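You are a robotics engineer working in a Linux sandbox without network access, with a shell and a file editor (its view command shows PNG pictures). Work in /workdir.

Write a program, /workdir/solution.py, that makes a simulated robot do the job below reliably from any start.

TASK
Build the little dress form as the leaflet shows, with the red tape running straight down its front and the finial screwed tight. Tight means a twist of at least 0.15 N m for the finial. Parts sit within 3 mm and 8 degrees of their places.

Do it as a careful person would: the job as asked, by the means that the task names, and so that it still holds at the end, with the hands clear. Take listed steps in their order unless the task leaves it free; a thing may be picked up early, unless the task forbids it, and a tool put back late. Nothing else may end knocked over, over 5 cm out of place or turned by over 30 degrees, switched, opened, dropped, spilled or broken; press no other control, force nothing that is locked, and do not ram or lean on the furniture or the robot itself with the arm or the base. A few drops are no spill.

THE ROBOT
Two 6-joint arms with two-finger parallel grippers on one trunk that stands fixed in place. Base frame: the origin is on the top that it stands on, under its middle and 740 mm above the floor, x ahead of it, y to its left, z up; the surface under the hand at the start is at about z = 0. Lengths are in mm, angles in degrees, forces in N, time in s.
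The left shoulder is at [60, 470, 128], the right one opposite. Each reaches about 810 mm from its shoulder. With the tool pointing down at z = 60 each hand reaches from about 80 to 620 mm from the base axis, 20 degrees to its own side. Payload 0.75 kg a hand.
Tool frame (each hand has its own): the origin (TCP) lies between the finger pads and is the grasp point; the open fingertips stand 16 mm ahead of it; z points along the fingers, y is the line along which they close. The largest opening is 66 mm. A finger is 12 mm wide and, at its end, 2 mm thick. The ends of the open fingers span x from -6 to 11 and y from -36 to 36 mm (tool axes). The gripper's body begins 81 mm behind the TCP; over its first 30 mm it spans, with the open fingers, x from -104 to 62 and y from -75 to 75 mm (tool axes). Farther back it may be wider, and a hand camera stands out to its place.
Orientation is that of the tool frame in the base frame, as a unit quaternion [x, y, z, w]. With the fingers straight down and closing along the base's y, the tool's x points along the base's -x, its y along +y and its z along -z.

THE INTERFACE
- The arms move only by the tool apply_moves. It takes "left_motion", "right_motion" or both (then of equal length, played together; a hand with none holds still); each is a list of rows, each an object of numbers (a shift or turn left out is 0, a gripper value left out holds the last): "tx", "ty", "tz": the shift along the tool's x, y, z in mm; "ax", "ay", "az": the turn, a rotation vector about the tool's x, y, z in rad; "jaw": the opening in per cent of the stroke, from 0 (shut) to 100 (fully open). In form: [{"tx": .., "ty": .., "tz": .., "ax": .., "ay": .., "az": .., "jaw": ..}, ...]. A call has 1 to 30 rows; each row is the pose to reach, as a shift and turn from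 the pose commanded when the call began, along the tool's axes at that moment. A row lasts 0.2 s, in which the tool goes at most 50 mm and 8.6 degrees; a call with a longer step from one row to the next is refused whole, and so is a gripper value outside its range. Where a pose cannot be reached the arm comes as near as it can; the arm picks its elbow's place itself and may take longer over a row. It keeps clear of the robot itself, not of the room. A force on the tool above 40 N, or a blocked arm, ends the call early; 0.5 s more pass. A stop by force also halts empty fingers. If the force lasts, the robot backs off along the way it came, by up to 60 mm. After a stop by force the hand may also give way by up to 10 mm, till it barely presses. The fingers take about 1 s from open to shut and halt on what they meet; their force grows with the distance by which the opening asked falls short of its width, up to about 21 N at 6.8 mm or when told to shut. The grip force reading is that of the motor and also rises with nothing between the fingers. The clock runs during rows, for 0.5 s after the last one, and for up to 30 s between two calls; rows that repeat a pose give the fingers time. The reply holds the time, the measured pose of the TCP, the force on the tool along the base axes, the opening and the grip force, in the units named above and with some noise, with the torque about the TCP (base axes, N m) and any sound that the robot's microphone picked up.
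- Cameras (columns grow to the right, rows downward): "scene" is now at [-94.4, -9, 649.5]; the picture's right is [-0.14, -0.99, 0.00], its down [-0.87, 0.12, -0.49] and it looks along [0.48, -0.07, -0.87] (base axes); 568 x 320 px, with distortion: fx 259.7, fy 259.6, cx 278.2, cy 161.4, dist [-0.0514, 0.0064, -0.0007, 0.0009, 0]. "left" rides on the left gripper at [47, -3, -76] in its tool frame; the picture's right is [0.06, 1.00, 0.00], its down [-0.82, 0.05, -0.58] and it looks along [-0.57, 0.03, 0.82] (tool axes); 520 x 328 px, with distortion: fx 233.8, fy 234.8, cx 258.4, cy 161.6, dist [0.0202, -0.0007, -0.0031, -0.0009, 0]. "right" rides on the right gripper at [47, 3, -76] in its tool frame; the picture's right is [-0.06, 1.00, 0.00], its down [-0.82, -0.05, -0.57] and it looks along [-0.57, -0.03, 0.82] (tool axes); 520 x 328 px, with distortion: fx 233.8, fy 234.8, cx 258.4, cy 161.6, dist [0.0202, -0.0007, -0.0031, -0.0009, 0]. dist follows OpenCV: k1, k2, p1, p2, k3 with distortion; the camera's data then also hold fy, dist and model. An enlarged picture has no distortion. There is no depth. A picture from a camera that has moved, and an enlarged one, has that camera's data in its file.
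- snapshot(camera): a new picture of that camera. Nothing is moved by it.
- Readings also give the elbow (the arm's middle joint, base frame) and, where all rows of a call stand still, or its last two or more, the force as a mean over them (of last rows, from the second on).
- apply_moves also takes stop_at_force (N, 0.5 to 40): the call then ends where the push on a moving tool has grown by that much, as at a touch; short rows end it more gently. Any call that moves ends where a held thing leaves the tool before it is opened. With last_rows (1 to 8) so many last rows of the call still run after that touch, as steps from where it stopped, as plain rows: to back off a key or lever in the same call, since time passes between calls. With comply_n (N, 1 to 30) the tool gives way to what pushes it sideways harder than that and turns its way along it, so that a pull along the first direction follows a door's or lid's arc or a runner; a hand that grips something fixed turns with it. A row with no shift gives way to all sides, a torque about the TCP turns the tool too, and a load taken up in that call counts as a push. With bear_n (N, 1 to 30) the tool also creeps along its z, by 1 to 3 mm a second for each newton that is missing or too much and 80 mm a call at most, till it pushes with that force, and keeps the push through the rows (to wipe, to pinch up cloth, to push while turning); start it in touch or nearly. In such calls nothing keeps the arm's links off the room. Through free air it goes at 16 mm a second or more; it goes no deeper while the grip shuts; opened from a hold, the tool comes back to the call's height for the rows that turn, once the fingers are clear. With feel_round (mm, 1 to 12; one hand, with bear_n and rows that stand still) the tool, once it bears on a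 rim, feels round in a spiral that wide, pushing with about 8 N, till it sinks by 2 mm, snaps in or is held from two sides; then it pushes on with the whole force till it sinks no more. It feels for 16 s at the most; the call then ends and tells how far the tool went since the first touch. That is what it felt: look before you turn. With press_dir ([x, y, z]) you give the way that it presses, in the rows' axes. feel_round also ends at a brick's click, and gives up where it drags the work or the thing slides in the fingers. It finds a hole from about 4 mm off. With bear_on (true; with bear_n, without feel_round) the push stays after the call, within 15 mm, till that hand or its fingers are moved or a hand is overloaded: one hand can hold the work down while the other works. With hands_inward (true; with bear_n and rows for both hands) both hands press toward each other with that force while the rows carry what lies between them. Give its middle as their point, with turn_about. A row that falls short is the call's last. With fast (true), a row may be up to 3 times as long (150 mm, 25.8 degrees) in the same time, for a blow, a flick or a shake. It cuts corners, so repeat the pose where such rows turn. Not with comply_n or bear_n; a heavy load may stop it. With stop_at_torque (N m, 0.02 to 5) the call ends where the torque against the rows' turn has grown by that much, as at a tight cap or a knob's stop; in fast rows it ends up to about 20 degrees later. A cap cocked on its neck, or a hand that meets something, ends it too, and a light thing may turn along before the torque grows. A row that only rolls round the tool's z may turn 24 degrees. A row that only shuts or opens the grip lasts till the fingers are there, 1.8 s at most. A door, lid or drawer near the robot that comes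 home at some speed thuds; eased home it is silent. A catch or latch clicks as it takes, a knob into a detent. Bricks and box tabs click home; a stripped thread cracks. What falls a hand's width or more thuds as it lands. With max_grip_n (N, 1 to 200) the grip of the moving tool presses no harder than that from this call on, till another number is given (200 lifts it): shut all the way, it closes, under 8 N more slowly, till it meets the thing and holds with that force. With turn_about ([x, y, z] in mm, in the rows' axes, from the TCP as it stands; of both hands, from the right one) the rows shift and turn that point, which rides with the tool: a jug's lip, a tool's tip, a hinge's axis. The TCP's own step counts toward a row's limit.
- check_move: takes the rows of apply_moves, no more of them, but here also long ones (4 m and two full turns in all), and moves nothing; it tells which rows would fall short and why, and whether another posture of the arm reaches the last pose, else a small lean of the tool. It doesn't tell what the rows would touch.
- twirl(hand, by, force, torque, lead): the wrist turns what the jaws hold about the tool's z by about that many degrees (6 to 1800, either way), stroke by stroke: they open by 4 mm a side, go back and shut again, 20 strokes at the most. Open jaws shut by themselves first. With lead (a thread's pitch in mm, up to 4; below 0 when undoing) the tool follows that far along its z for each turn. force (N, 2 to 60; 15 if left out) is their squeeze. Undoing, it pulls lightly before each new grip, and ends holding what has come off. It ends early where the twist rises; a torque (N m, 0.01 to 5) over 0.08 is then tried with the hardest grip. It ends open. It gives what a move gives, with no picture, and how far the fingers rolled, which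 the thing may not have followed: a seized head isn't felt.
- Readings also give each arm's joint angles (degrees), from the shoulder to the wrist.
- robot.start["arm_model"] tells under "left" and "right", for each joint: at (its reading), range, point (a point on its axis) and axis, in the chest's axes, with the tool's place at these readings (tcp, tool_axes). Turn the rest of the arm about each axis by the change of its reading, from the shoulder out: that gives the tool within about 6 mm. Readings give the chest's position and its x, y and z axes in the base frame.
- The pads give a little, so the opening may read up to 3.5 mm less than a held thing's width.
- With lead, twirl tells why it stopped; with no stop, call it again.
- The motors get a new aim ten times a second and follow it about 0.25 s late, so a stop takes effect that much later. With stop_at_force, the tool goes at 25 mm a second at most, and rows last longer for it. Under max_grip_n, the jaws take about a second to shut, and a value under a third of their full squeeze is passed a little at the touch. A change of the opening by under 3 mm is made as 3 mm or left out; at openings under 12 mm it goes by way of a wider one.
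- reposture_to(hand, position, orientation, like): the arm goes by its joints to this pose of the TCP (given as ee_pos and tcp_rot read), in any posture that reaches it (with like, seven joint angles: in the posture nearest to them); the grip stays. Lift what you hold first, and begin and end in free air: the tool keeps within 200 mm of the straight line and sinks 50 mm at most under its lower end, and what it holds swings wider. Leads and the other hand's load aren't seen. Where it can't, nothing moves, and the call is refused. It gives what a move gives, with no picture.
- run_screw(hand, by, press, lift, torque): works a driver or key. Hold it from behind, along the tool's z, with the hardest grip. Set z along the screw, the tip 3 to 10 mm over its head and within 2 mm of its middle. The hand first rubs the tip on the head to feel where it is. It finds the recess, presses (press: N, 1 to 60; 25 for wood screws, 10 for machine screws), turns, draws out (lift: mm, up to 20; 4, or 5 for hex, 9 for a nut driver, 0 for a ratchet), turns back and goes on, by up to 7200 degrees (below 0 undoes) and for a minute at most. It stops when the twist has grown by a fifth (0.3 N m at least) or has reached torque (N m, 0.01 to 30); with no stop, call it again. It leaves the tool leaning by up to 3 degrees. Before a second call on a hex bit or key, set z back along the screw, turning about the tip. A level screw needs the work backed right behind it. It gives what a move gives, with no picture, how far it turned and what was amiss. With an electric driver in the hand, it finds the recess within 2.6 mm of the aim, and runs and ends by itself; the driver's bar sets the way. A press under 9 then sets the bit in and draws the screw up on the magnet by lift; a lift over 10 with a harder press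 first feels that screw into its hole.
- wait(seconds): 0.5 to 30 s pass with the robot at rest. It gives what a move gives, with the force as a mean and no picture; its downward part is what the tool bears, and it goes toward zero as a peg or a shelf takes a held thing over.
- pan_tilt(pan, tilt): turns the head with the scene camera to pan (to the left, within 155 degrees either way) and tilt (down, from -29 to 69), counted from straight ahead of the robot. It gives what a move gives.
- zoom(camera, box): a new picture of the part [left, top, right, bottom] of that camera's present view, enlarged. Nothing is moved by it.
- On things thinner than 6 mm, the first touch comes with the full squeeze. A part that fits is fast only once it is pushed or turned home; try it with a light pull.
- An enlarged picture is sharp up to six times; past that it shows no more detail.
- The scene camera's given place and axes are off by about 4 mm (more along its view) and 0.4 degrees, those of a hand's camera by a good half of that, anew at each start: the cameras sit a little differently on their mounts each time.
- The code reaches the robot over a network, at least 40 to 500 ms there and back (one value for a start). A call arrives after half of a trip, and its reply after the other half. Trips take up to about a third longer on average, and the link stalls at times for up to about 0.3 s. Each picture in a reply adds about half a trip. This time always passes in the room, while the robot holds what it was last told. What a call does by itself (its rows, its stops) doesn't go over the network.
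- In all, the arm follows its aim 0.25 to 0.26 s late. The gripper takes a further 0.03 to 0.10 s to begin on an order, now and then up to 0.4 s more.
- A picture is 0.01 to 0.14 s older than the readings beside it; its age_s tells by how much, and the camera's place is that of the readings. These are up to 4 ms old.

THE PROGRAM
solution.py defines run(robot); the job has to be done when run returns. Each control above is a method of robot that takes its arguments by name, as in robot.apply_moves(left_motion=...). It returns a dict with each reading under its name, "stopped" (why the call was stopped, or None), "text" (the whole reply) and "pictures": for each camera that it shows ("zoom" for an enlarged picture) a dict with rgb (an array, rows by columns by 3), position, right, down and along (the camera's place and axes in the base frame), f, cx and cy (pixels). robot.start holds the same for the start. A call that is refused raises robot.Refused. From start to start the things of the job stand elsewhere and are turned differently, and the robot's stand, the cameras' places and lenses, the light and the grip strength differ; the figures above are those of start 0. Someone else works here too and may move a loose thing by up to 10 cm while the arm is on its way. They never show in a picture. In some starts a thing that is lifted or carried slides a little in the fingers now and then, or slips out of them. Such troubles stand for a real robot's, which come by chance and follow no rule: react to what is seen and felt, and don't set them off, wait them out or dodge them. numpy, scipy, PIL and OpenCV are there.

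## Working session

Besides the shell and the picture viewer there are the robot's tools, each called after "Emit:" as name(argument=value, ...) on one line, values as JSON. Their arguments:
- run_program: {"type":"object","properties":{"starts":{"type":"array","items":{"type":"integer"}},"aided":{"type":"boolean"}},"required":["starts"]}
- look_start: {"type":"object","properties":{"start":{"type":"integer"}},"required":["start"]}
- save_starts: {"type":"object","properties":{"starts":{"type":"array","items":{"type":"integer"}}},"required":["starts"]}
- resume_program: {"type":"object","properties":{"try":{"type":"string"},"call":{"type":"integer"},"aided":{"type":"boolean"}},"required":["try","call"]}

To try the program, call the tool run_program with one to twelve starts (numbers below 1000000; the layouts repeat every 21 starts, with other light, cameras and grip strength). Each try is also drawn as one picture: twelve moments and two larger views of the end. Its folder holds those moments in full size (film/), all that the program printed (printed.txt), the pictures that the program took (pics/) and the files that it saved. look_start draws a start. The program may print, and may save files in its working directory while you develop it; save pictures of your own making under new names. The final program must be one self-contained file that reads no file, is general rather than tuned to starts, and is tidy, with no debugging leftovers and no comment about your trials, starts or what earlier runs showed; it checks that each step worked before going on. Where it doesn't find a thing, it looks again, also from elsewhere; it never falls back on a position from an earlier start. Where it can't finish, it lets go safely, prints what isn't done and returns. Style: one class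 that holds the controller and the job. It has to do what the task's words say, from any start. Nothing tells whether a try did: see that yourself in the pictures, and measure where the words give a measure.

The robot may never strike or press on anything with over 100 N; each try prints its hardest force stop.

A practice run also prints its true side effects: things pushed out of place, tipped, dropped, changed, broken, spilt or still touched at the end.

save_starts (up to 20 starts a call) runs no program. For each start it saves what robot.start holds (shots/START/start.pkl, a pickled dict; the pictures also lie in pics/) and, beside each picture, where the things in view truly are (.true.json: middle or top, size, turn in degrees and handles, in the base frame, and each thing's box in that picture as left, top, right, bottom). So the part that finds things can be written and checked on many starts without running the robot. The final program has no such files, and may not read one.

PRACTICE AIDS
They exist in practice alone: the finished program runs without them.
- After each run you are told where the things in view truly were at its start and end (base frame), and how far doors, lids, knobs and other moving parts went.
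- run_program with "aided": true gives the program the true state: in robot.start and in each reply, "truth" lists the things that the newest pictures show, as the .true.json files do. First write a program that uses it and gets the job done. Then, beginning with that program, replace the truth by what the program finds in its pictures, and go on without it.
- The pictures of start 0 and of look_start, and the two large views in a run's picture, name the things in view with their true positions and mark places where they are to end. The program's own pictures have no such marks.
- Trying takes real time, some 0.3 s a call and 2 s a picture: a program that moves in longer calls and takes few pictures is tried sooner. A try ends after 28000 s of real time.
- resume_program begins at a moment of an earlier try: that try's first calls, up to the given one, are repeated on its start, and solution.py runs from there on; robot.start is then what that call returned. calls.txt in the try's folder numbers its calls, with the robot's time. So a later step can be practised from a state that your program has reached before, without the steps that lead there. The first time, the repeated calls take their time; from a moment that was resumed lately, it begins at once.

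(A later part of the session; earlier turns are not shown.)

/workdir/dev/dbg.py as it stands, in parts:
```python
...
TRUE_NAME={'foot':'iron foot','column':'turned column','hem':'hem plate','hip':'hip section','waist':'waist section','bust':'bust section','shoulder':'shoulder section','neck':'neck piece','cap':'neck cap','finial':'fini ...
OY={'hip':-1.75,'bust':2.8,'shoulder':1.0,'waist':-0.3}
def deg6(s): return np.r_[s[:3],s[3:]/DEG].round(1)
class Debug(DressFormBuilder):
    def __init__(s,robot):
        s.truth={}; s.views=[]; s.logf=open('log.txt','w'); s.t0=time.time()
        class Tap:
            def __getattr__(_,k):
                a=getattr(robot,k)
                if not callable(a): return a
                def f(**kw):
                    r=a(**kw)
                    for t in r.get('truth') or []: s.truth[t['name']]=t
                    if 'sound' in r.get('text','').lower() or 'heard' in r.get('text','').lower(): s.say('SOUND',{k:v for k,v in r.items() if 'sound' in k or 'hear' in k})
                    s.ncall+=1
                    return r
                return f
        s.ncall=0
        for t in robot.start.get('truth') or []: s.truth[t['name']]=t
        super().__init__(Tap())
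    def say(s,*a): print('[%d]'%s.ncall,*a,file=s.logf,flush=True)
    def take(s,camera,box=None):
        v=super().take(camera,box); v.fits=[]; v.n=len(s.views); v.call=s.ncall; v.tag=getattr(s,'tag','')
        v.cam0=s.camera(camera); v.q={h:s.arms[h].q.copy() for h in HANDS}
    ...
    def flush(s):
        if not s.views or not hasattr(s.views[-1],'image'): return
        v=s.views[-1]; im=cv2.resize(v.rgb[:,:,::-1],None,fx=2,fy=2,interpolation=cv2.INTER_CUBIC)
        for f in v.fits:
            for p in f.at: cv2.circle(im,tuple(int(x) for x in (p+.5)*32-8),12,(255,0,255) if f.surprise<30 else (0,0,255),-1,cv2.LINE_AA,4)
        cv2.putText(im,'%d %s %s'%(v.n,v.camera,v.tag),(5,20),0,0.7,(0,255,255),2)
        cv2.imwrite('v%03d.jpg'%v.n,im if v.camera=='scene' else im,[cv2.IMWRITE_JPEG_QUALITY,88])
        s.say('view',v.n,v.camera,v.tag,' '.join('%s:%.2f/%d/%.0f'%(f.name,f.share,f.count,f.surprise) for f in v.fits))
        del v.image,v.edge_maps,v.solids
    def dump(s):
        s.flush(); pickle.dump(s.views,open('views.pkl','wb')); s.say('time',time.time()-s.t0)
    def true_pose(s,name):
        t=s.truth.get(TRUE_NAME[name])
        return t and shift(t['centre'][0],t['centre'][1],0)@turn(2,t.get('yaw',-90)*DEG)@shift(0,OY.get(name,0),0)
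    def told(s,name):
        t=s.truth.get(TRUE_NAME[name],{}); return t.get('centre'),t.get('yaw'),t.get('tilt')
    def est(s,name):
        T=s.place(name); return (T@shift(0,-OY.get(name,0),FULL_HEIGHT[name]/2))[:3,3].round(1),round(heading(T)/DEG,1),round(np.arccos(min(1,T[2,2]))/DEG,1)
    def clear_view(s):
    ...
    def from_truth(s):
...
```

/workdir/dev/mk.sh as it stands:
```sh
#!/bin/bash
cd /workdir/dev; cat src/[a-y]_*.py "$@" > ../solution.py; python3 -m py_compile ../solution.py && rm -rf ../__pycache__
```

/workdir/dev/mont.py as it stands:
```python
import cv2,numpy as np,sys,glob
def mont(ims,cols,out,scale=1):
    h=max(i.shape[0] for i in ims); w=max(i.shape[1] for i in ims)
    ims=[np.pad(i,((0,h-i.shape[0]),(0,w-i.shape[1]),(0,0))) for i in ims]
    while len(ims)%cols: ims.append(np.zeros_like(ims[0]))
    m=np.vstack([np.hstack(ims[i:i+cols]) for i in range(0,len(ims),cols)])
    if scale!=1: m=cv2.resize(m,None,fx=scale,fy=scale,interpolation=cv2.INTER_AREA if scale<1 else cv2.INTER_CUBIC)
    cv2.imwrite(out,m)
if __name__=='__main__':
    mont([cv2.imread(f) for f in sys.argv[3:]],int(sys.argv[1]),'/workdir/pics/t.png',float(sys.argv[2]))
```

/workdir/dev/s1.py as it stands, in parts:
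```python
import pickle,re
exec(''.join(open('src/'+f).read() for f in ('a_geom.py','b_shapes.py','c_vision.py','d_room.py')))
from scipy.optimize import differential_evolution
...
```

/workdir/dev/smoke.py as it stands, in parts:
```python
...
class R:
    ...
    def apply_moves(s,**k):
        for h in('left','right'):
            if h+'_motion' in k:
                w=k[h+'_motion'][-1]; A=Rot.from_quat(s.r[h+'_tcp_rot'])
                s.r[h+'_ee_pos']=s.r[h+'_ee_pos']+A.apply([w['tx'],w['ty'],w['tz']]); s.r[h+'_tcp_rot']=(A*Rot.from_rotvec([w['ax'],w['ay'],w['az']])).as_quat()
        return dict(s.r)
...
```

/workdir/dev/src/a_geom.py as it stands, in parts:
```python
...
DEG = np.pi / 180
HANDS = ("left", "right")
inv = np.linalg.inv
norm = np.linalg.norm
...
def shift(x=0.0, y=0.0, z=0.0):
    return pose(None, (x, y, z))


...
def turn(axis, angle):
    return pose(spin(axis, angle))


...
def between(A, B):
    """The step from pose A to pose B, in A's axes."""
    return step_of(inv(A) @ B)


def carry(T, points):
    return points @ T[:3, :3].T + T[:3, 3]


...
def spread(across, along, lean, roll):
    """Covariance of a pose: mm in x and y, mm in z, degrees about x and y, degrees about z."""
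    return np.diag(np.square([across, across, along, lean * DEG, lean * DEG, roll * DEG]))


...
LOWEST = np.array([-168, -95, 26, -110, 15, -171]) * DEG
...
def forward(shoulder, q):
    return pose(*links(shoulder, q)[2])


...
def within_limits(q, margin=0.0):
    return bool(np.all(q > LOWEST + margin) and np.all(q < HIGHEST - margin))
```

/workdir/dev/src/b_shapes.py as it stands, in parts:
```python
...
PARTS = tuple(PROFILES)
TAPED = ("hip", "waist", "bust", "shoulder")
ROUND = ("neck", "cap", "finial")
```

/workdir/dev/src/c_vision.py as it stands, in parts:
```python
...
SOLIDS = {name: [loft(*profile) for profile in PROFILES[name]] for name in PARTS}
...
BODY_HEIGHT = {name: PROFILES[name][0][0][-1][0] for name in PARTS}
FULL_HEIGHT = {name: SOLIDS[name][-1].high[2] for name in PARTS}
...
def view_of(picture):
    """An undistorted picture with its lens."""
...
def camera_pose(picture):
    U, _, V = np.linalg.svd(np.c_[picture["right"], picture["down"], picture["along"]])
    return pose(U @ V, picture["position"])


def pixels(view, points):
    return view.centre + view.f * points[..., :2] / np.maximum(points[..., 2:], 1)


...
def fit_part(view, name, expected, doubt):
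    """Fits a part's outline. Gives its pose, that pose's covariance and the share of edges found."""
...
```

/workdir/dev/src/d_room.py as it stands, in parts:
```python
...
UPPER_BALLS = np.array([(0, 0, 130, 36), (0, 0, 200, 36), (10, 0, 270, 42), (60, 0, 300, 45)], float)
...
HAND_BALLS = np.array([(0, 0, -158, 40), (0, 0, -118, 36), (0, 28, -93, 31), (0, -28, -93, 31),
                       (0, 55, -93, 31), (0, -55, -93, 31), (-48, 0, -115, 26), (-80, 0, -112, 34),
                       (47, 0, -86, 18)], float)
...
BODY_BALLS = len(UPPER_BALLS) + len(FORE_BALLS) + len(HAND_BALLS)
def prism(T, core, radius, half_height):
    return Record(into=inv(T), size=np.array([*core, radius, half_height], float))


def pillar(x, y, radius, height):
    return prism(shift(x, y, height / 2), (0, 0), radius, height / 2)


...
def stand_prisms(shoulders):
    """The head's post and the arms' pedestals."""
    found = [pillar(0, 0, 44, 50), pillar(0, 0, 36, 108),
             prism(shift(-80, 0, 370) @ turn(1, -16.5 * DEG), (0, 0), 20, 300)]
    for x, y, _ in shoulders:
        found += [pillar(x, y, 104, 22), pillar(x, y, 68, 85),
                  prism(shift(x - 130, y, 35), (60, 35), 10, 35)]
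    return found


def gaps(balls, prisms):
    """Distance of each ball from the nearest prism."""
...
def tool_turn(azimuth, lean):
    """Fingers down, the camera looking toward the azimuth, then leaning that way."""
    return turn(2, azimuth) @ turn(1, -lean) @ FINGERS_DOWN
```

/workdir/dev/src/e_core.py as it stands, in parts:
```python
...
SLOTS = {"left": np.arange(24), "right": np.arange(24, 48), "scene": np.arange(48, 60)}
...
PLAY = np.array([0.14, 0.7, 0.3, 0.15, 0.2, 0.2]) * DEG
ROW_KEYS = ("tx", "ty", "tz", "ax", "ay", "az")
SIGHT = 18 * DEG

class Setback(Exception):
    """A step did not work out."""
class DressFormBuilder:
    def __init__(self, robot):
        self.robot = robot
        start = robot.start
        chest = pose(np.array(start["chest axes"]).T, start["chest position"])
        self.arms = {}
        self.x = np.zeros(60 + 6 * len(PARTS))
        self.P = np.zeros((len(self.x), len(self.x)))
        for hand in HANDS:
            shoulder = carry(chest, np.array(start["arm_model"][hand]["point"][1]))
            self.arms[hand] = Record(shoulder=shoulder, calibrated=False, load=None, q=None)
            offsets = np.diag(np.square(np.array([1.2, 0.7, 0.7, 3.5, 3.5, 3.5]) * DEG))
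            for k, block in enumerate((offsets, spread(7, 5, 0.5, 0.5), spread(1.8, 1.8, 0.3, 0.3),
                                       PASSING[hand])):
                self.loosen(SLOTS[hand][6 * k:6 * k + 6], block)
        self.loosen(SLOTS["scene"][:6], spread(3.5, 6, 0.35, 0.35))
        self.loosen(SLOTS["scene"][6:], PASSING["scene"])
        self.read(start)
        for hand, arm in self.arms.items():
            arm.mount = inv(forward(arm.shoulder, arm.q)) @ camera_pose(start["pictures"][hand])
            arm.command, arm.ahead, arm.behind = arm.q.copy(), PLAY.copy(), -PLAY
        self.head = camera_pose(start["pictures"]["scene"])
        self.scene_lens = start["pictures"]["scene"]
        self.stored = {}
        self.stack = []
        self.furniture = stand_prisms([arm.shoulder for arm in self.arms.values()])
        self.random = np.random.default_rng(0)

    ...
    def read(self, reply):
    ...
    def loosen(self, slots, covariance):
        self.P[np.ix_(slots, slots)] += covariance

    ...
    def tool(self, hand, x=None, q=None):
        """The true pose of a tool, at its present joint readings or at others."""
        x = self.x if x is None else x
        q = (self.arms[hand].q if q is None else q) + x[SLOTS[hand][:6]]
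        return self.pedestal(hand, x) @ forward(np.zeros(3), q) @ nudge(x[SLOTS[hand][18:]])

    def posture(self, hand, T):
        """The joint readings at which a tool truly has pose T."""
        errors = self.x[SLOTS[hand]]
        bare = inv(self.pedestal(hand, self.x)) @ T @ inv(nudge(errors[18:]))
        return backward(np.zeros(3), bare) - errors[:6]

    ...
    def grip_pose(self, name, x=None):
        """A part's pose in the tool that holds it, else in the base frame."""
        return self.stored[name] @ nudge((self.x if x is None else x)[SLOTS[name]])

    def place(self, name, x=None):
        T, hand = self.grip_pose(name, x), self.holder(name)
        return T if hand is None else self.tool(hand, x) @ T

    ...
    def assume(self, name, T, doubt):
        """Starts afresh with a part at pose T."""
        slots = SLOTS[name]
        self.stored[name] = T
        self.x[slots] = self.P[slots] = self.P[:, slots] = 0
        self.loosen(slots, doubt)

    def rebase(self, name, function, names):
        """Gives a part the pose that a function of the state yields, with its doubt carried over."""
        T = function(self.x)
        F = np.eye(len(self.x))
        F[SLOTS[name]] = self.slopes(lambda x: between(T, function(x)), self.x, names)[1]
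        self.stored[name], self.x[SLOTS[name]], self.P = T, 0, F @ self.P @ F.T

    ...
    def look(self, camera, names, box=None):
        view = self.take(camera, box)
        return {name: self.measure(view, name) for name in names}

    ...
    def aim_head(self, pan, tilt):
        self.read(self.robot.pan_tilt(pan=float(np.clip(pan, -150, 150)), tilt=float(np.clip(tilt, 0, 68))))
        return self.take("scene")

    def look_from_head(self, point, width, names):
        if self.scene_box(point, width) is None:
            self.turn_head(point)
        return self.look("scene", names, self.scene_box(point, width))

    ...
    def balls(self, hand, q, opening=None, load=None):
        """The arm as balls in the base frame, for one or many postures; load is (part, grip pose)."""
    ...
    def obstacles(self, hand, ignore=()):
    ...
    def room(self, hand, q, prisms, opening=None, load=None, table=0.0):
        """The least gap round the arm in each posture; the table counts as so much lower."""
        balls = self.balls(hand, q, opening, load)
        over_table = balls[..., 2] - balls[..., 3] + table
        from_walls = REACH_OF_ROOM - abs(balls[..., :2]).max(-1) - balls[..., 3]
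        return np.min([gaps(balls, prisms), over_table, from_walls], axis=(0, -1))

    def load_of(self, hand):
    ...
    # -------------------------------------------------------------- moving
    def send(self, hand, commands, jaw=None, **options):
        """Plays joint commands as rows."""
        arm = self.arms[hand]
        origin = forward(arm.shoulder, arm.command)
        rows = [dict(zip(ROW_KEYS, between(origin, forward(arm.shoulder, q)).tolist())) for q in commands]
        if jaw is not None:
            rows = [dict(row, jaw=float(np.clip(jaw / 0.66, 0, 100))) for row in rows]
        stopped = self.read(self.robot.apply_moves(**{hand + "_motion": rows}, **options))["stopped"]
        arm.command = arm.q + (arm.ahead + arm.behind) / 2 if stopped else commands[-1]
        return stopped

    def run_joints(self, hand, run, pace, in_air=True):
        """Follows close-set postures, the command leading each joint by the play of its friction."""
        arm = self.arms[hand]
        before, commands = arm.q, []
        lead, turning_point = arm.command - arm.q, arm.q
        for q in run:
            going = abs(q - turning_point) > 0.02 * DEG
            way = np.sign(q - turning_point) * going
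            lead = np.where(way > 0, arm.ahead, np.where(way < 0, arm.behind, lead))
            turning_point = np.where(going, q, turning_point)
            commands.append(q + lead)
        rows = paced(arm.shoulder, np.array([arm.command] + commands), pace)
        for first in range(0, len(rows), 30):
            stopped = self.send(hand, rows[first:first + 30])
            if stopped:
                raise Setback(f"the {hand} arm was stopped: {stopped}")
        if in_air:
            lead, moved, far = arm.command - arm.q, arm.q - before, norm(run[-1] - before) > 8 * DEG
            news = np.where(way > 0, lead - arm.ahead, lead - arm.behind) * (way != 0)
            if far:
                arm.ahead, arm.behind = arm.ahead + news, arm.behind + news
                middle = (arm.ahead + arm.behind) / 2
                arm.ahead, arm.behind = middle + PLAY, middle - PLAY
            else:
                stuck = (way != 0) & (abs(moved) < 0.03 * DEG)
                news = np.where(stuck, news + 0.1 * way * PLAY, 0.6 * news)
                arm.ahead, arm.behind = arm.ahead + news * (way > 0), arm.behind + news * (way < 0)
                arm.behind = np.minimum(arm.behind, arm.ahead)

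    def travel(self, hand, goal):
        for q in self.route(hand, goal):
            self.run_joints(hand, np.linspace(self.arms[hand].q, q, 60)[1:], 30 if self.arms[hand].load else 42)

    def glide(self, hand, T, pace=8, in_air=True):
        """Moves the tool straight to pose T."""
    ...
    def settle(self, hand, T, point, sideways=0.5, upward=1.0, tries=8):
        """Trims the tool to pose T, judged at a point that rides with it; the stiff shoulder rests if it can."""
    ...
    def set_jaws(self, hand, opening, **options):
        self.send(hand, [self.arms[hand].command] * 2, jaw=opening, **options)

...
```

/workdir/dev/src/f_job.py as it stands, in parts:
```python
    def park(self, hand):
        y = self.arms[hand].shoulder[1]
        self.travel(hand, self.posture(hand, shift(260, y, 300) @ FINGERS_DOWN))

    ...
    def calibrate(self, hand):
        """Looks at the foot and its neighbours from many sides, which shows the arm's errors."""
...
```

```bash
cd /workdir/dev/src; python3 - <<'EOF'
s=open('d_room.py').read()
s=s.replace("found = [pillar(0, 0, 44, 50), pillar(0, 0, 36, 108),","found = [pillar(0, 0, 52, 45), pillar(0, 0, 35, 100),")
s=s.replace("pillar(x, y, 104, 22), pillar(x, y, 68, 85),\n                  prism(shift(x - 130, y, 35), (60, 35), 10, 35)]","pillar(x, y, 125, 34), pillar(x, y, 105, 88),\n                  prism(shift(x - 130, y, 40), (60, 35), 25, 40)]")
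open('d_room.py','w').write(s)
s=open('e_core.py').read()
s=s.replace('''        return np.min([gaps(balls, prisms), over_table, from_walls], axis=(0, -1))
''','''        upper, gripper = balls[..., :len(UPPER_BALLS), None, :], balls[..., None, BODY_BALLS - len(HAND_BALLS):, :]
        folded = norm(upper[..., :3] - gripper[..., :3], axis=-1) - upper[..., 3] - gripper[..., 3]
        return np.minimum(np.min([gaps(balls, prisms), over_table, from_walls], axis=(0, -1)),
                          folded.min((-1, -2)) - 10)
''')
a=s.index("    def send("); b=s.index("    def run_joints")
s=s[:a]+'''    def rows(self, hand, commands):
        arm = self.arms[hand]
        origin = forward(arm.shoulder, arm.command)
        return [dict(zip(ROW_KEYS, between(origin, forward(arm.shoulder, q)).tolist())) for q in commands]

    def accepts(self, hand, postures):
        """Whether the robot itself would go through these postures."""
        arm = self.arms[hand]
        lead = (arm.ahead + arm.behind) / 2
        rows = self.rows(hand, [q + lead for q in postures])
        return "short" not in self.robot.check_move(**{hand + "_motion": rows})["text"]

    def resume(self, hand):
        """Takes up the command again from where the arm has come to rest."""
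        arm = self.arms[hand]
        arm.command, arm.ahead, arm.behind = arm.q.copy(), PLAY.copy(), -PLAY

    def send(self, hand, commands, jaw=None, **options):
        """Plays joint commands as rows."""
        arm, rows = self.arms[hand], self.rows(hand, commands)
        if jaw is not None:
            rows = [dict(row, jaw=float(np.clip(jaw / 0.66, 0, 100))) for row in rows]
        reply = self.read(self.robot.apply_moves(**{hand + "_motion": rows}, **options))
        arm.command = commands[-1]
        if reply["stopped"] or "short" in reply["text"]:
            self.resume(hand)
            raise Setback(f"the {hand} arm did not get through: {reply['stopped'] or 'it fell short'}")

'''+s[b:]
s=s.replace('''            stopped = self.send(hand, rows[first:first + 30])
            if stopped:
                raise Setback(f"the {hand} arm was stopped: {stopped}")
''','''            self.send(hand, rows[first:first + 30])
''')
s=s.replace("            arm.command, arm.ahead, arm.behind = arm.q.copy(), PLAY.copy(), -PLAY\n        self.head","            self.resume(hand)\n        self.head")
open('e_core.py','w').write(s)
EOF
cat > g_build.py <<'EOF'
    # -------------------------------------------------------------- planning a grip
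    def seat(self, name, flipped=False, x=None):
        """The pose in which a part sits on the one before it."""
        below = PARTS[PARTS.index(name) - 1]
        T = self.place(below, x) @ shift(z=BODY_HEIGHT[below])
        backwards = -self.place(below)[:3, 1] @ self.front < 0
        return T @ turn(2, np.pi * (backwards != flipped))

    def fits(self, hand, T, rises, prisms, opening, load=None):
        """The least room round the arm at pose T and at heights above it; -inf if out of reach."""
        run = np.array([self.posture(hand, shift(z=rise) @ T) for rise in rises])
        if not all(within_limits(q, 2 * DEG) for q in run):
            return -np.inf
        return self.room(hand, run, prisms, opening, load, table=20).min()

    def pick_options(self, name):
        """All grips on a lying part, as (cost, hand, tool pose in the part's frame)."""
        T, found = self.place(name), []
        azimuths = np.arange(4) * 90 if name in TENONED else np.arange(24) * 15
        for hand in HANDS:
            prisms = self.obstacles(hand, ignore=[name])
            for azimuth in azimuths:
                for lean in LEANS:
                    grip = (shift(z=GRIP_HEIGHT[name] + 4.7 * abs(np.sin(lean * DEG)))
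                            @ tool_turn(azimuth * DEG, lean * DEG) @ shift(*-TIP))
                    room = self.fits(hand, T @ grip, (0, 25, 60), prisms, 66)
                    if room > 2:
                        cost = abs(lean) / 10 + 3 * (name in TENONED and azimuth % 180 > 0) + 20 / (room + 2)
                        found.append((cost, hand, grip))
        return found

    def place_cost(self, name, hand, grip, prisms):
        """How well a hand with this grip sets the part on the stack, and the turn it gives the part."""
        if name in ROUND:
            turns = np.arange(24) * 15 * DEG
        else:
            turns = (0,) if name in TAPED else (0, np.pi)
        best = np.inf, 0
        for angle in turns:
            T = self.seat(name) @ turn(2, angle) @ grip
            q = self.posture(hand, shift(z=ENTRY[name] + 8) @ T)
            cost = abs(q[5]) / (90 * DEG) + 3 * np.exp(-(q[2] - LOWEST[2]) / (12 * DEG))
            if cost < best[0] and self.fits(hand, T, (0, ENTRY[name] + 14), prisms, 66) > 5:
                best = cost, angle
        return best

    def plans(self, name):
        """Ways to take a part straight to its seat, the best first: (hand, grip, turn on the seat)."""
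        prisms = {hand: self.obstacles(hand, ignore=[name]) for hand in HANDS}
        found, known = [], {}
        for cost, hand, grip in self.pick_options(name):
            more, angle = self.place_cost(name, hand, grip, prisms[hand])
            if np.isfinite(more):
                found.append((cost + more, hand, grip, angle))
        return [plan[1:] for plan in sorted(found, key=lambda plan: plan[0])]

    # -------------------------------------------------------------- picking up
    def attach(self, name, hand):
        self.rebase(name, lambda x: inv(self.tool(hand, x)) @ self.place(name, x), (hand, name))
        self.arms[hand].load = name

    def detach(self, hand):
        name = self.arms[hand].load
        self.rebase(name, lambda x: self.place(name, x), (hand, name))
        self.arms[hand].load = None

    def pick(self, name, hand, grip):
        arm = self.arms[hand]
        self.travel(hand, self.posture(hand, shift(z=60) @ self.place(name) @ grip))
        for rise in (22, 3):
            if not self.look(hand, [name])[name]:
                raise Setback(f"the {name} is not where it was")
            self.glide(hand, shift(z=rise) @ self.place(name) @ grip, 12)
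        if not self.look(hand, [name])[name]:
            raise Setback(f"the {name} is not where it was")
        self.settle(hand, self.place(name) @ grip, TIP, 0.8, 0.8)
        self.set_jaws(hand, 0)
        self.attach(name, hand)
        self.loosen(SLOTS[name], spread(1.0, 0.5, 1.5, 2))
        self.glide(hand, shift(z=25) @ self.tool(hand), 8)
        self.check_load(hand)

    def check_load(self, hand):
        name = self.arms[hand].load
        self.loosen(SLOTS[name], spread(0.5, 0.7, 0.7, 0.7))
        if not self.look(hand, [name])[name]:
            raise Setback(f"the {name} is not in the hand")

    # -------------------------------------------------------------- setting on the stack
    def watch_joint(self, name, hand):
        """Looks at the carried part and the top of the stack from the hand and from the head."""
        names = [name] + self.stack[::-1]
        self.look(hand, names)
        middle = self.place(self.stack[-1]) @ [0, 0, FULL_HEIGHT[self.stack[-1]], 1]
        self.look_from_head(middle[:3], 110, names[:3])

    def over_seat(self, name, angle, rise):
        """The tool pose that holds the carried part so high over its seat."""
        return self.seat(name) @ turn(2, angle) @ shift(z=rise) @ inv(self.grip_pose(name))

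    def off_seat(self, name, angle):
        return between(self.seat(name) @ turn(2, angle), self.place(name))

    def set_on(self, name, hand, angle):
        entry = ENTRY[name]
        self.travel(hand, self.posture(hand, self.over_seat(name, angle, entry + 14)))
        self.check_load(hand)
        self.watch_joint(name, hand)
        for attempt in range(5):
            self.glide(hand, self.over_seat(name, angle, entry + 4), 5)
            self.watch_joint(name, hand)
            point = self.grip_pose(name)[:3, 3]
            ok = self.settle(hand, self.over_seat(name, angle, entry + 2), point, 0.25, 1.0)
            self.say("over", ok, deg6(self.off_seat(name, angle)), self.reply[hand + "_force"])
            self.glide(hand, self.over_seat(name, angle, entry - 4), 2, in_air=False)
            self.say("in", deg6(self.off_seat(name, angle)), self.reply[hand + "_force"])
            if self.off_seat(name, angle)[2] < entry - 2:
                break
            self.loosen(SLOTS[name], spread(0.5, 0.7, 0.7, 0.7))
        else:
            raise Setback(f"the {name} does not go on")
        for rise in (2, -2, -5):
            self.glide(hand, self.over_seat(name, angle, rise), 3, in_air=False)
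            self.say("down", rise, deg6(self.off_seat(name, angle)), self.reply[hand + "_force"], self.told(name))
        self.glide(hand, shift(z=1) @ self.tool(hand), 3, in_air=False)
        self.set_jaws(hand, 66)
        self.detach(hand)
        self.stack.append(name)
        self.loosen(SLOTS[name], spread(0.7, 1.5, 1, 1.5))
        self.glide(hand, shift(z=14) @ self.tool(hand), 8)
        self.look(hand, self.stack[::-1])
        self.say("set", deg6(self.off_seat(name, angle)), self.est(name), self.told(name))

EOF
cat >> b_shapes.py <<'EOF'
TENONED = ("column", "hem", "hip", "waist", "bust")
# How high on a part the fingertips take it, and how far over its seat it meets the tenon or rod.
GRIP_HEIGHT = {"column": 53.3, "hem": 17.3, "hip": 49.3, "waist": 41.3, "bust": 39.3, "shoulder": 36,
               "neck": 3.5, "cap": 1.5, "finial": 5}
ENTRY = {"column": 11, "hem": 11, "hip": 11, "waist": 11, "bust": 11, "shoulder": 11,
         "neck": 34, "cap": 16, "finial": 7}
EOF
sed -i 's/^SIGHT = 18 \* DEG/SIGHT = 18 * DEG\nTIP = np.array([2.9, 0, 16.5])\nLEANS = (0, 10, -10, 20, -20, 30, -30)/' e_core.py
cat > ../e9.py <<'EOF'
def run(robot):
    s=Debug(robot)
    try: work(s)
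    finally: s.dump()
def work(s):
    s.from_truth(); s.front=np.array([-1.,0,0]); s.stack=['foot']
    for h in HANDS:
        s.tag='cal'; s.calibrate(h); s.park(h)
    for name in PARTS[1:-1]:
        s.tag=name
        for k in range(3):
            t=time.time(); pl=s.plans(name); s.say('plans',name,len(pl),time.time()-t)
            h,grip,angle=pl[0]; s.say(h,'lean',round(np.degrees(np.arccos(-grip[2,2]))),s.posture(h,s.seat(name)@turn(2,angle)@grip)/DEG)
            s.park(HANDS[h=='left'])
            try: s.pick(name,h,grip); break
            except Setback as e:
                s.say(e); s.arms[h].load=None; s.set_jaws(h,66); s.glide(h,shift(z=40)@s.tool(h)); s.park(h); s.aim_head(0,62)
                s.assume(name,s.true_pose(name),spread(3,0.1,0.1,3)); s.look_from_head(s.place(name)[:3,3],110,[name])
        s.say('held',deg6(between(inv(grip),s.grip_pose(name))),s.arms[h].opening)
        s.set_on(name,h,angle)
        s.say('held',s.told('foot'))
EOF
cd ..; sed -i "s/return (T@shift(0,-OY.get(name,0),FULL_HEIGHT\[name\]\/2))\[:3,3\].round(1),round(heading(T)\/DEG,1),round(np.arccos(min(1,T\[2,2\]))\/DEG,1)/return np.r_[(T@shift(0,-OY.get(name,0),FULL_HEIGHT[name]\/2))[:3,3],heading(T)\/DEG,np.arccos(min(1,T[2,2]))\/DEG].round(1)/" dbg.py
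python3 - <<'EOF'
s=open('dbg.py').read()
s=s.replace("def say(s,*a): print(","def say(s,*a):\n        s.pending+=[('[%d]'%s.ncall,)+a]\n    def out(s,*a): print(").replace("print('[%d]'%s.ncall,*a,file","print(*a,file")
s=s.replace("s.truth={}; s.views=[]","s.pending=[]; s.truth={}; s.views=[]")
s=s.replace("        if not s.views or not hasattr(s.views[-1],'image'): return\n","        if s.views and hasattr(s.views[-1],'image'): s.flush1()\n        for a in s.pending: s.out(*a)\n        s.pending=[]\n    def flush1(s):\n")
s=s.replace("s.say('view',v.n","s.out('   [%d] v'%v.call,v.n")
s=s.replace("s.flush(); pickle.dump(s.views,open('views.pkl','wb')); s.say('time',time.time()-s.t0)","s.say('time',time.time()-s.t0); s.flush(); pickle.dump(s.views,open('views.pkl','wb'))")
open('dbg.py','w').write(s)
EOF
./mk.sh dbg.py e9.py; python3 smoke.py 0 2>&1 | tail -1
```

```text
<run_path>.Setback: the left hand's camera does not make out the parts
```

Emit:
run_program(starts=[0,2], aided=true)

```text
start 0: the program crashed; ended at 130 s after 65 calls; force stops 0; side effects: none; picture: runs/015_start0/film.png
truly, at the start (base frame, mm): turned column middle [98.0, 118.0, 32.0], turned 6.0 degrees; hem plate middle [25.0, -260.0, 14.0], turned 99.0 degrees; hip section middle [240.0, 124.0, 30.0], turned 7.0 degrees; waist section middle [247.0, -175.0, 26.0], turned 16.0 degrees; bust section middle [216.0, 306.0, 25.0], turned -85.0 degrees; shoulder section middle [116.0, -304.0, 33.0], turned -76.0 degrees; neck piece middle [21.0, -84.0, 9.0], turned -30.0 degrees; neck cap middle [41.0, 171.0, 5.0], turned 60.0 degrees; finial middle [103.0, 314.0, 15.0], turned 65.0 degrees; iron foot middle [180.0, 0.0, 17.0], turned -90.0 degrees; leaflet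 middle [483.0, 284.0, 133.0], turned -93.0 degrees
truly, at the end (base frame, mm): turned column middle [146.0, 53.0, 27.0], turned 40.0 degrees; hem plate middle [25.0, -260.0, 14.0], turned 99.0 degrees; waist section middle [247.0, -175.0, 26.0], turned 16.0 degrees; bust section middle [216.0, 306.0, 25.0], turned -85.0 degrees; shoulder section middle [116.0, -304.0, 33.0], turned -76.0 degrees; neck piece middle [21.0, -84.0, 9.0], turned -30.0 degrees; neck cap middle [41.0, 171.0, 5.0], turned 60.0 degrees; finial middle [103.0, 314.0, 15.0], turned 65.0 degrees; iron foot middle [180.0, 0.0, 17.0], turned -90.0 degrees; leaflet middle [483.0, 284.0, 133.0], turned -93.0 degrees
Traceback (most recent call last):
  File "solution.py", line 1126, in run
    try: work(s)
         ~~~~^^^
  File "solution.py", line 1143, in work
    s.set_on(name,h,angle)
    ~~~~~~~~^^^^^^^^^^^^^^
  File "solution.py", line 1030, in set_on
    self.travel(hand, self.posture(hand, self.over_seat(name, angle, entry + 14)))
    ~~~~~~~~~~~^^^^^^^^^^^^^^^^^^^^^^^^^^^^^^^^^^^^^^^^^^^^^^^^^^^^^^^^^^^^^^^^^^^
  File "solution.py", line 851, in travel
    self.run_joints(hand, np.linspace(self.arms[hand].q, q, 60)[1:], 30 if self.arms[hand].load else 42)
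    ~~~~~~~~~~~~~~~^^^^^^^^^^^^^^^^^^^^^^^^^^^^^^^^^^^^^^^^^^^^^^^^^^^^^^^^^^^^^^^^^^^^^^^^^^^^^^^^^^^^^
  File "solution.py", line 835, in run_joints
    self.send(hand, rows[first:first + 30])
    ~~~~~~~~~^^^^^^^^^^^^^^^^^^^^^^^^^^^^^^
  File "solution.py", line 820, in send
    raise Setback(f"the {hand} arm did not get through: {reply['stopped'] or 'it fell short'}")
<run_path>.Setback: the left arm did not get through: stopped in row 7 (left hand): the held thing left the tool; the commanded pose is now the measured one

start 2: the program crashed; ended at 15 s after 17 calls; force stops 0; side effects: none; picture: runs/015_start2/film.png
truly, at the start (base frame, mm): turned column middle [131.0, 84.0, 32.0], turned -172.0 degrees; hem plate middle [193.0, -191.0, 14.0], turned 122.0 degrees; hip section middle [168.0, 299.0, 30.0], turned 58.0 degrees; waist section middle [362.0, -61.0, 26.0], turned 127.0 degrees; bust section middle [10.0, 237.0, 25.0], turned 158.0 degrees; shoulder section middle [16.0, -328.0, 33.0], turned 36.0 degrees; neck piece middle [349.0, -156.0, 9.0], turned 115.0 degrees; neck cap middle [213.0, 61.0, 5.0], turned 27.0 degrees; finial middle [283.0, 254.0, 15.0], turned 39.0 degrees; leaflet middle [473.0, 241.0, 133.0], turned -91.0 degrees
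truly, at the end (base frame, mm): turned column middle [131.0, 84.0, 32.0], turned -172.0 degrees; hem plate middle [193.0, -191.0, 14.0], turned 122.0 degrees; hip section middle [168.0, 299.0, 30.0], turned 58.0 degrees; waist section middle [362.0, -61.0, 26.0], turned 127.0 degrees; bust section middle [10.0, 237.0, 25.0], turned 158.0 degrees; shoulder section middle [16.0, -328.0, 33.0], turned 36.0 degrees; neck piece middle [349.0, -156.0, 9.0], turned 115.0 degrees; neck cap middle [213.0, 61.0, 5.0], turned 27.0 degrees; finial middle [283.0, 254.0, 15.0], turned 39.0 degrees; leaflet middle [473.0, 241.0, 133.0], turned -91.0 degrees
Traceback (most recent call last):
  File "solution.py", line 1126, in run
    try: work(s)
         ~~~~^^^
  File "solution.py", line 1131, in work
    s.tag='cal'; s.calibrate(h); s.park(h)
                 ~~~~~~~~~~~^^^
  File "solution.py", line 909, in calibrate
    foot = self.place("foot")[:3, 3]
           ~~~~~~~~~~^^^^^^^^
  File "solution.py", line 578, in place
    T, hand = self.grip_pose(name, x), self.holder(name)
              ~~~~~~~~~~~~~~^^^^^^^^^
  File "solution.py", line 575, in grip_pose
    return self.stored[name] @ nudge((self.x if x is None else x)[SLOTS[name]])
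           ~~~~~~~~~~~^^^^^^
KeyError: 'foot'
```

```bash
cd /workdir; grep -v ' cal ' runs/015_start0/log.txt | tail -n +13 | cut -c1-200 | head -120
```

```text
[53] plans column 27 0.06305503845214844
[53] left lean 0 [-74.89  28.5   75.82  -0.14  77.58  15.35]
   [56] v 26 left column column:0.95/90/19
   [58] v 27 left column column:0.81/93/8
   [60] v 28 left column column:0.86/135/4
   [64] v 29 left column column:0.83/84/0
[64] held [-0.5  0.3  1.6  0.1 -0.1 -0.2] 10.8
[65] time 74.49009203910828
```

```bash
cd /workdir; ls runs/015_start0/film; tail -8 runs/015_start0/calls.txt; python3 dev/mont.py 2 0.8 runs/015_start0/v028.jpg runs/015_start0/v029.jpg; cp pics/t.png pics/t2.png
```

```text
00_0s.png
01_10s.png
02_11s.png
03_27s.png
04_47s.png
05_59s.png
06_69s.png
07_81s.png
08_93s.png
09_106s.png
10_118s.png
11_130s.png
58 120.2 s snapshot
59 122.1 s apply_moves
60 122.2 s snapshot
61 123.1 s apply_moves
62 124.9 s apply_moves
63 127.3 s apply_moves
64 127.4 s snapshot
65 130.2 s apply_moves
```

View /workdir/runs/015_start0/film.png

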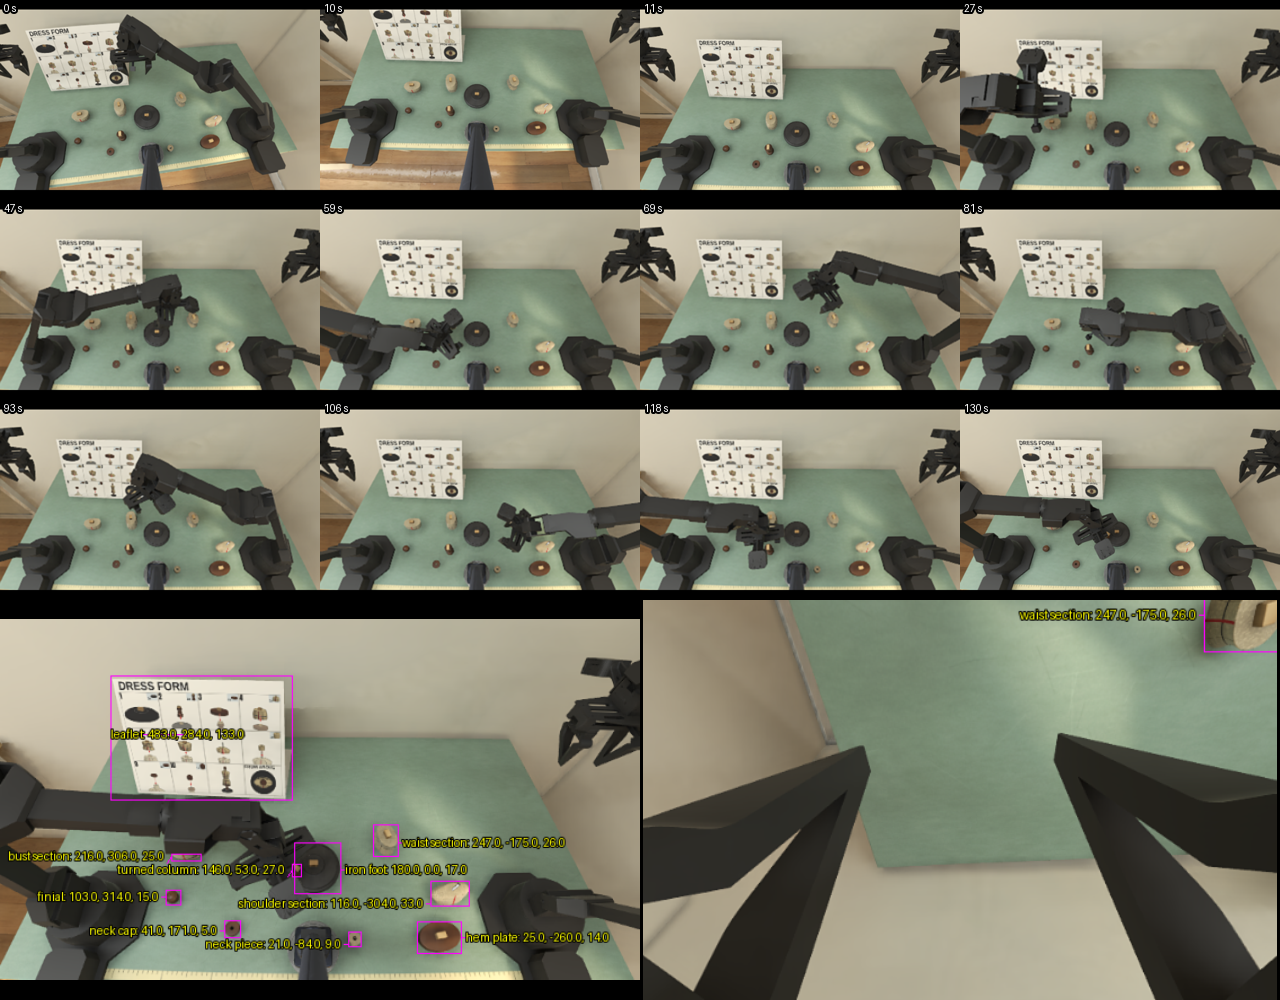

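View /workdir/pics/t2.png

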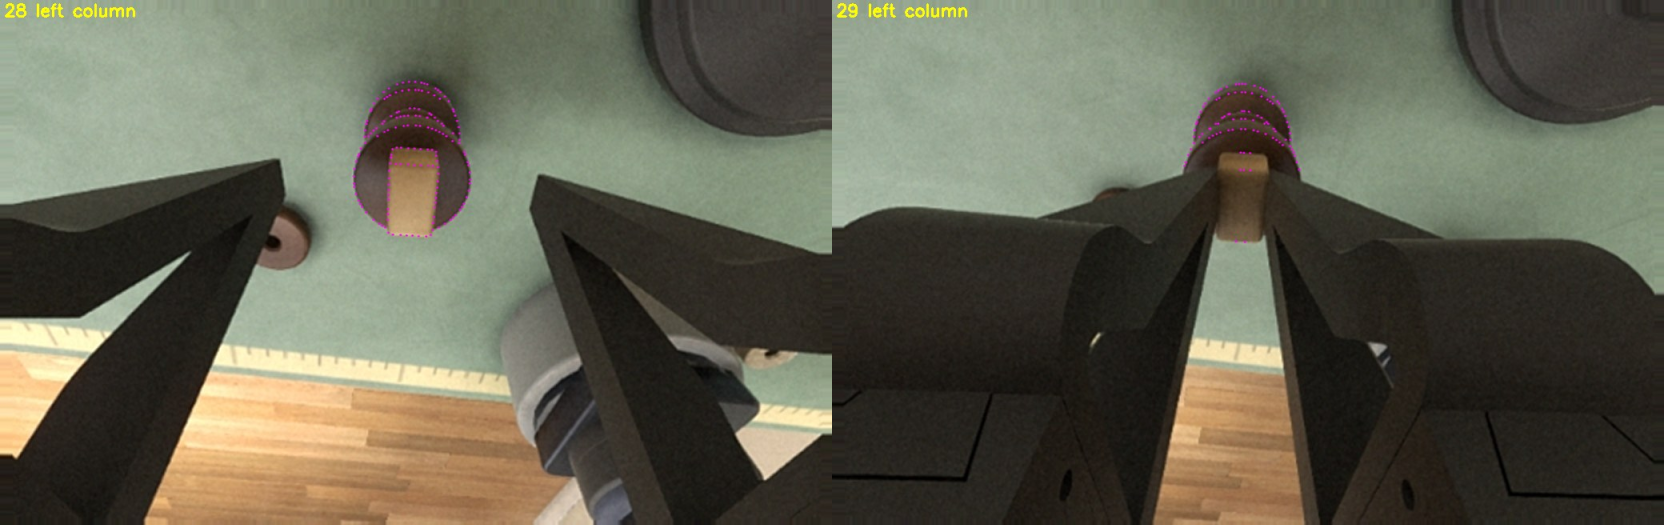

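```bash
cd /workdir/dev; cat > lib.py <<'EOF'
import glob,pickle,time,sys,os
exec(''.join(open(f).read() for f in sorted(glob.glob('/workdir/dev/src/[a-y]_*.py')))+open('/workdir/dev/dbg.py').read())
def tpose(truth,name):
    t=truth.get(TRUE_NAME[name])
    return t and shift(t['centre'][0],t['centre'][1],0)@turn(2,t.get('yaw',-90)*DEG)@shift(0,OY.get(name,0),0)
EOF
cat > s2.py <<'EOF'
from lib import *
def sil(view,name,T):
    m=np.zeros(view.size[::-1],np.uint8); s=SOLIDS[name][0]
    P=pixels(view,carry(T,s.points)).reshape(len(s.rows),-1,2)
    for k in range(len(P)-1): cv2.fillConvexPoly(m,cv2.convexHull(P[k:k+2].reshape(-1,2).astype(np.int32)),1)
    return m
R={}
for f in sorted(glob.glob('../runs/006_start*/log.pkl')):
    L=pickle.load(open(f,'rb'))
    for e in L[2:]:
        name=[k for k,v in TRUE_NAME.items() if v.replace(' ','_')==e['tag'].replace(' ','_')][0]
        T=tpose(e['truth'],name)
        if T is None: continue
        v=view_of(e['pic']); Z=inv(camera_pose(e['pic']))@T
        fit=fit_part(v,name,Z,spread(4,4,0.5,2))
        if fit is None or fit.share<.7: print(f,name,fit and fit.share); continue
        m=sil(v,name,fit.pose); lg=np.log(v.image+4); F=np.dstack([lg[...,1],lg[...,0]-lg[...,1],lg[...,2]-lg[...,1]])
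        i=cv2.erode(m,np.ones((7,7)))>0; o=(cv2.dilate(m,np.ones((61,61)))>0)&(cv2.dilate(m,np.ones((31,31)))==0)
        t=np.median(F[o],0); R.setdefault('table',[]).append(np.r_[t,np.percentile(F[o][:,1],[5,90])-t[1]])
        near=(cv2.dilate(m,np.ones((13,13)))>0)&(cv2.dilate(m,np.ones((7,7)))==0)
        R.setdefault('near',[]).append(np.r_[np.median(F[near],0)-t,np.percentile(F[near][:,1],[5,90])-t[1]])
        R.setdefault(name,[]).append(np.r_[np.median(F[i],0)-t,np.percentile(F[i][:,1],[5,90])-t[1]])
for k,v in R.items(): print('%9s'%k,len(v),np.min(v,0),np.median(v,0),np.max(v,0))
ims=[]
for s in (0,2,6,8,9,11,13,16,17,18,19,3):
    ims.append(pickle.load(open(f'../runs/006_start{s}/log.pkl','rb'))[1]['pic']['rgb'][:,:,::-1])
from mont import mont
mont(ims,3,'/workdir/pics/t.png')
EOF
python3 s2.py
```

```text
../runs/006_start19/log.pkl foot 0.13663733209819362
    table 119 [ 4.63 -0.15 -0.25 -0.04  0.01] [ 5.06 -0.08 -0.19 -0.01  0.01] [ 5.3  -0.02 -0.13 -0.01  0.17]
     near 119 [-0.45 -0.01 -0.02 -0.05 -0.  ] [-0.14 -0.    0.   -0.01  0.01] [-0.    0.01  0.01 -0.01  0.11]
   column 12 [-0.98  0.32 -0.15  0.15  0.4 ] [-0.78  0.37 -0.13  0.24  0.46] [-0.58  0.41 -0.1   0.28  0.48]
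      hem 12 [-0.78  0.31 -0.18  0.26  0.36] [-0.74  0.47 -0.15  0.29  0.5 ] [-0.47  0.47  0.02  0.32  0.51]
      hip 12 [ 0.05  0.18 -0.09  0.06  0.22] [ 0.14  0.2  -0.06  0.18  0.24] [ 0.23  0.22 -0.04  0.2   0.27]
    waist 12 [ 0.01  0.2  -0.08  0.18  0.27] [ 0.07  0.22 -0.07  0.19  0.28] [ 0.12  0.24 -0.05  0.2   0.32]
     bust 12 [ 0.05  0.18 -0.1   0.07  0.21] [ 0.12  0.21 -0.06  0.18  0.29] [ 0.22  0.22 -0.04  0.2   0.31]
 shoulder 12 [-0.06  0.2  -0.14  0.16  0.21] [ 0.11  0.21 -0.06  0.18  0.22] [ 0.17  0.23 -0.04  0.19  0.25]
     neck 12 [ 0.    0.2  -0.12  0.17  0.21] [ 0.09  0.21 -0.07  0.18  0.22] [ 0.29  0.23 -0.05  0.19  0.24]
      cap 12 [-0.85  0.32 -0.14  0.23  0.39] [-0.81  0.44 -0.11  0.33  0.47] [-0.6   0.5  -0.02  0.38  0.53]
   finial 12 [-1.06  0.39 -0.19  0.21  0.47] [-0.71  0.44 -0.14  0.29  0.48] [-0.59  0.49 -0.12  0.39  0.56]
     foot 11 [-0.94  0.15  0.09  0.12  0.17] [-0.88  0.16  0.1   0.14  0.18] [-0.79  0.17  0.11  0.14  0.19]
```

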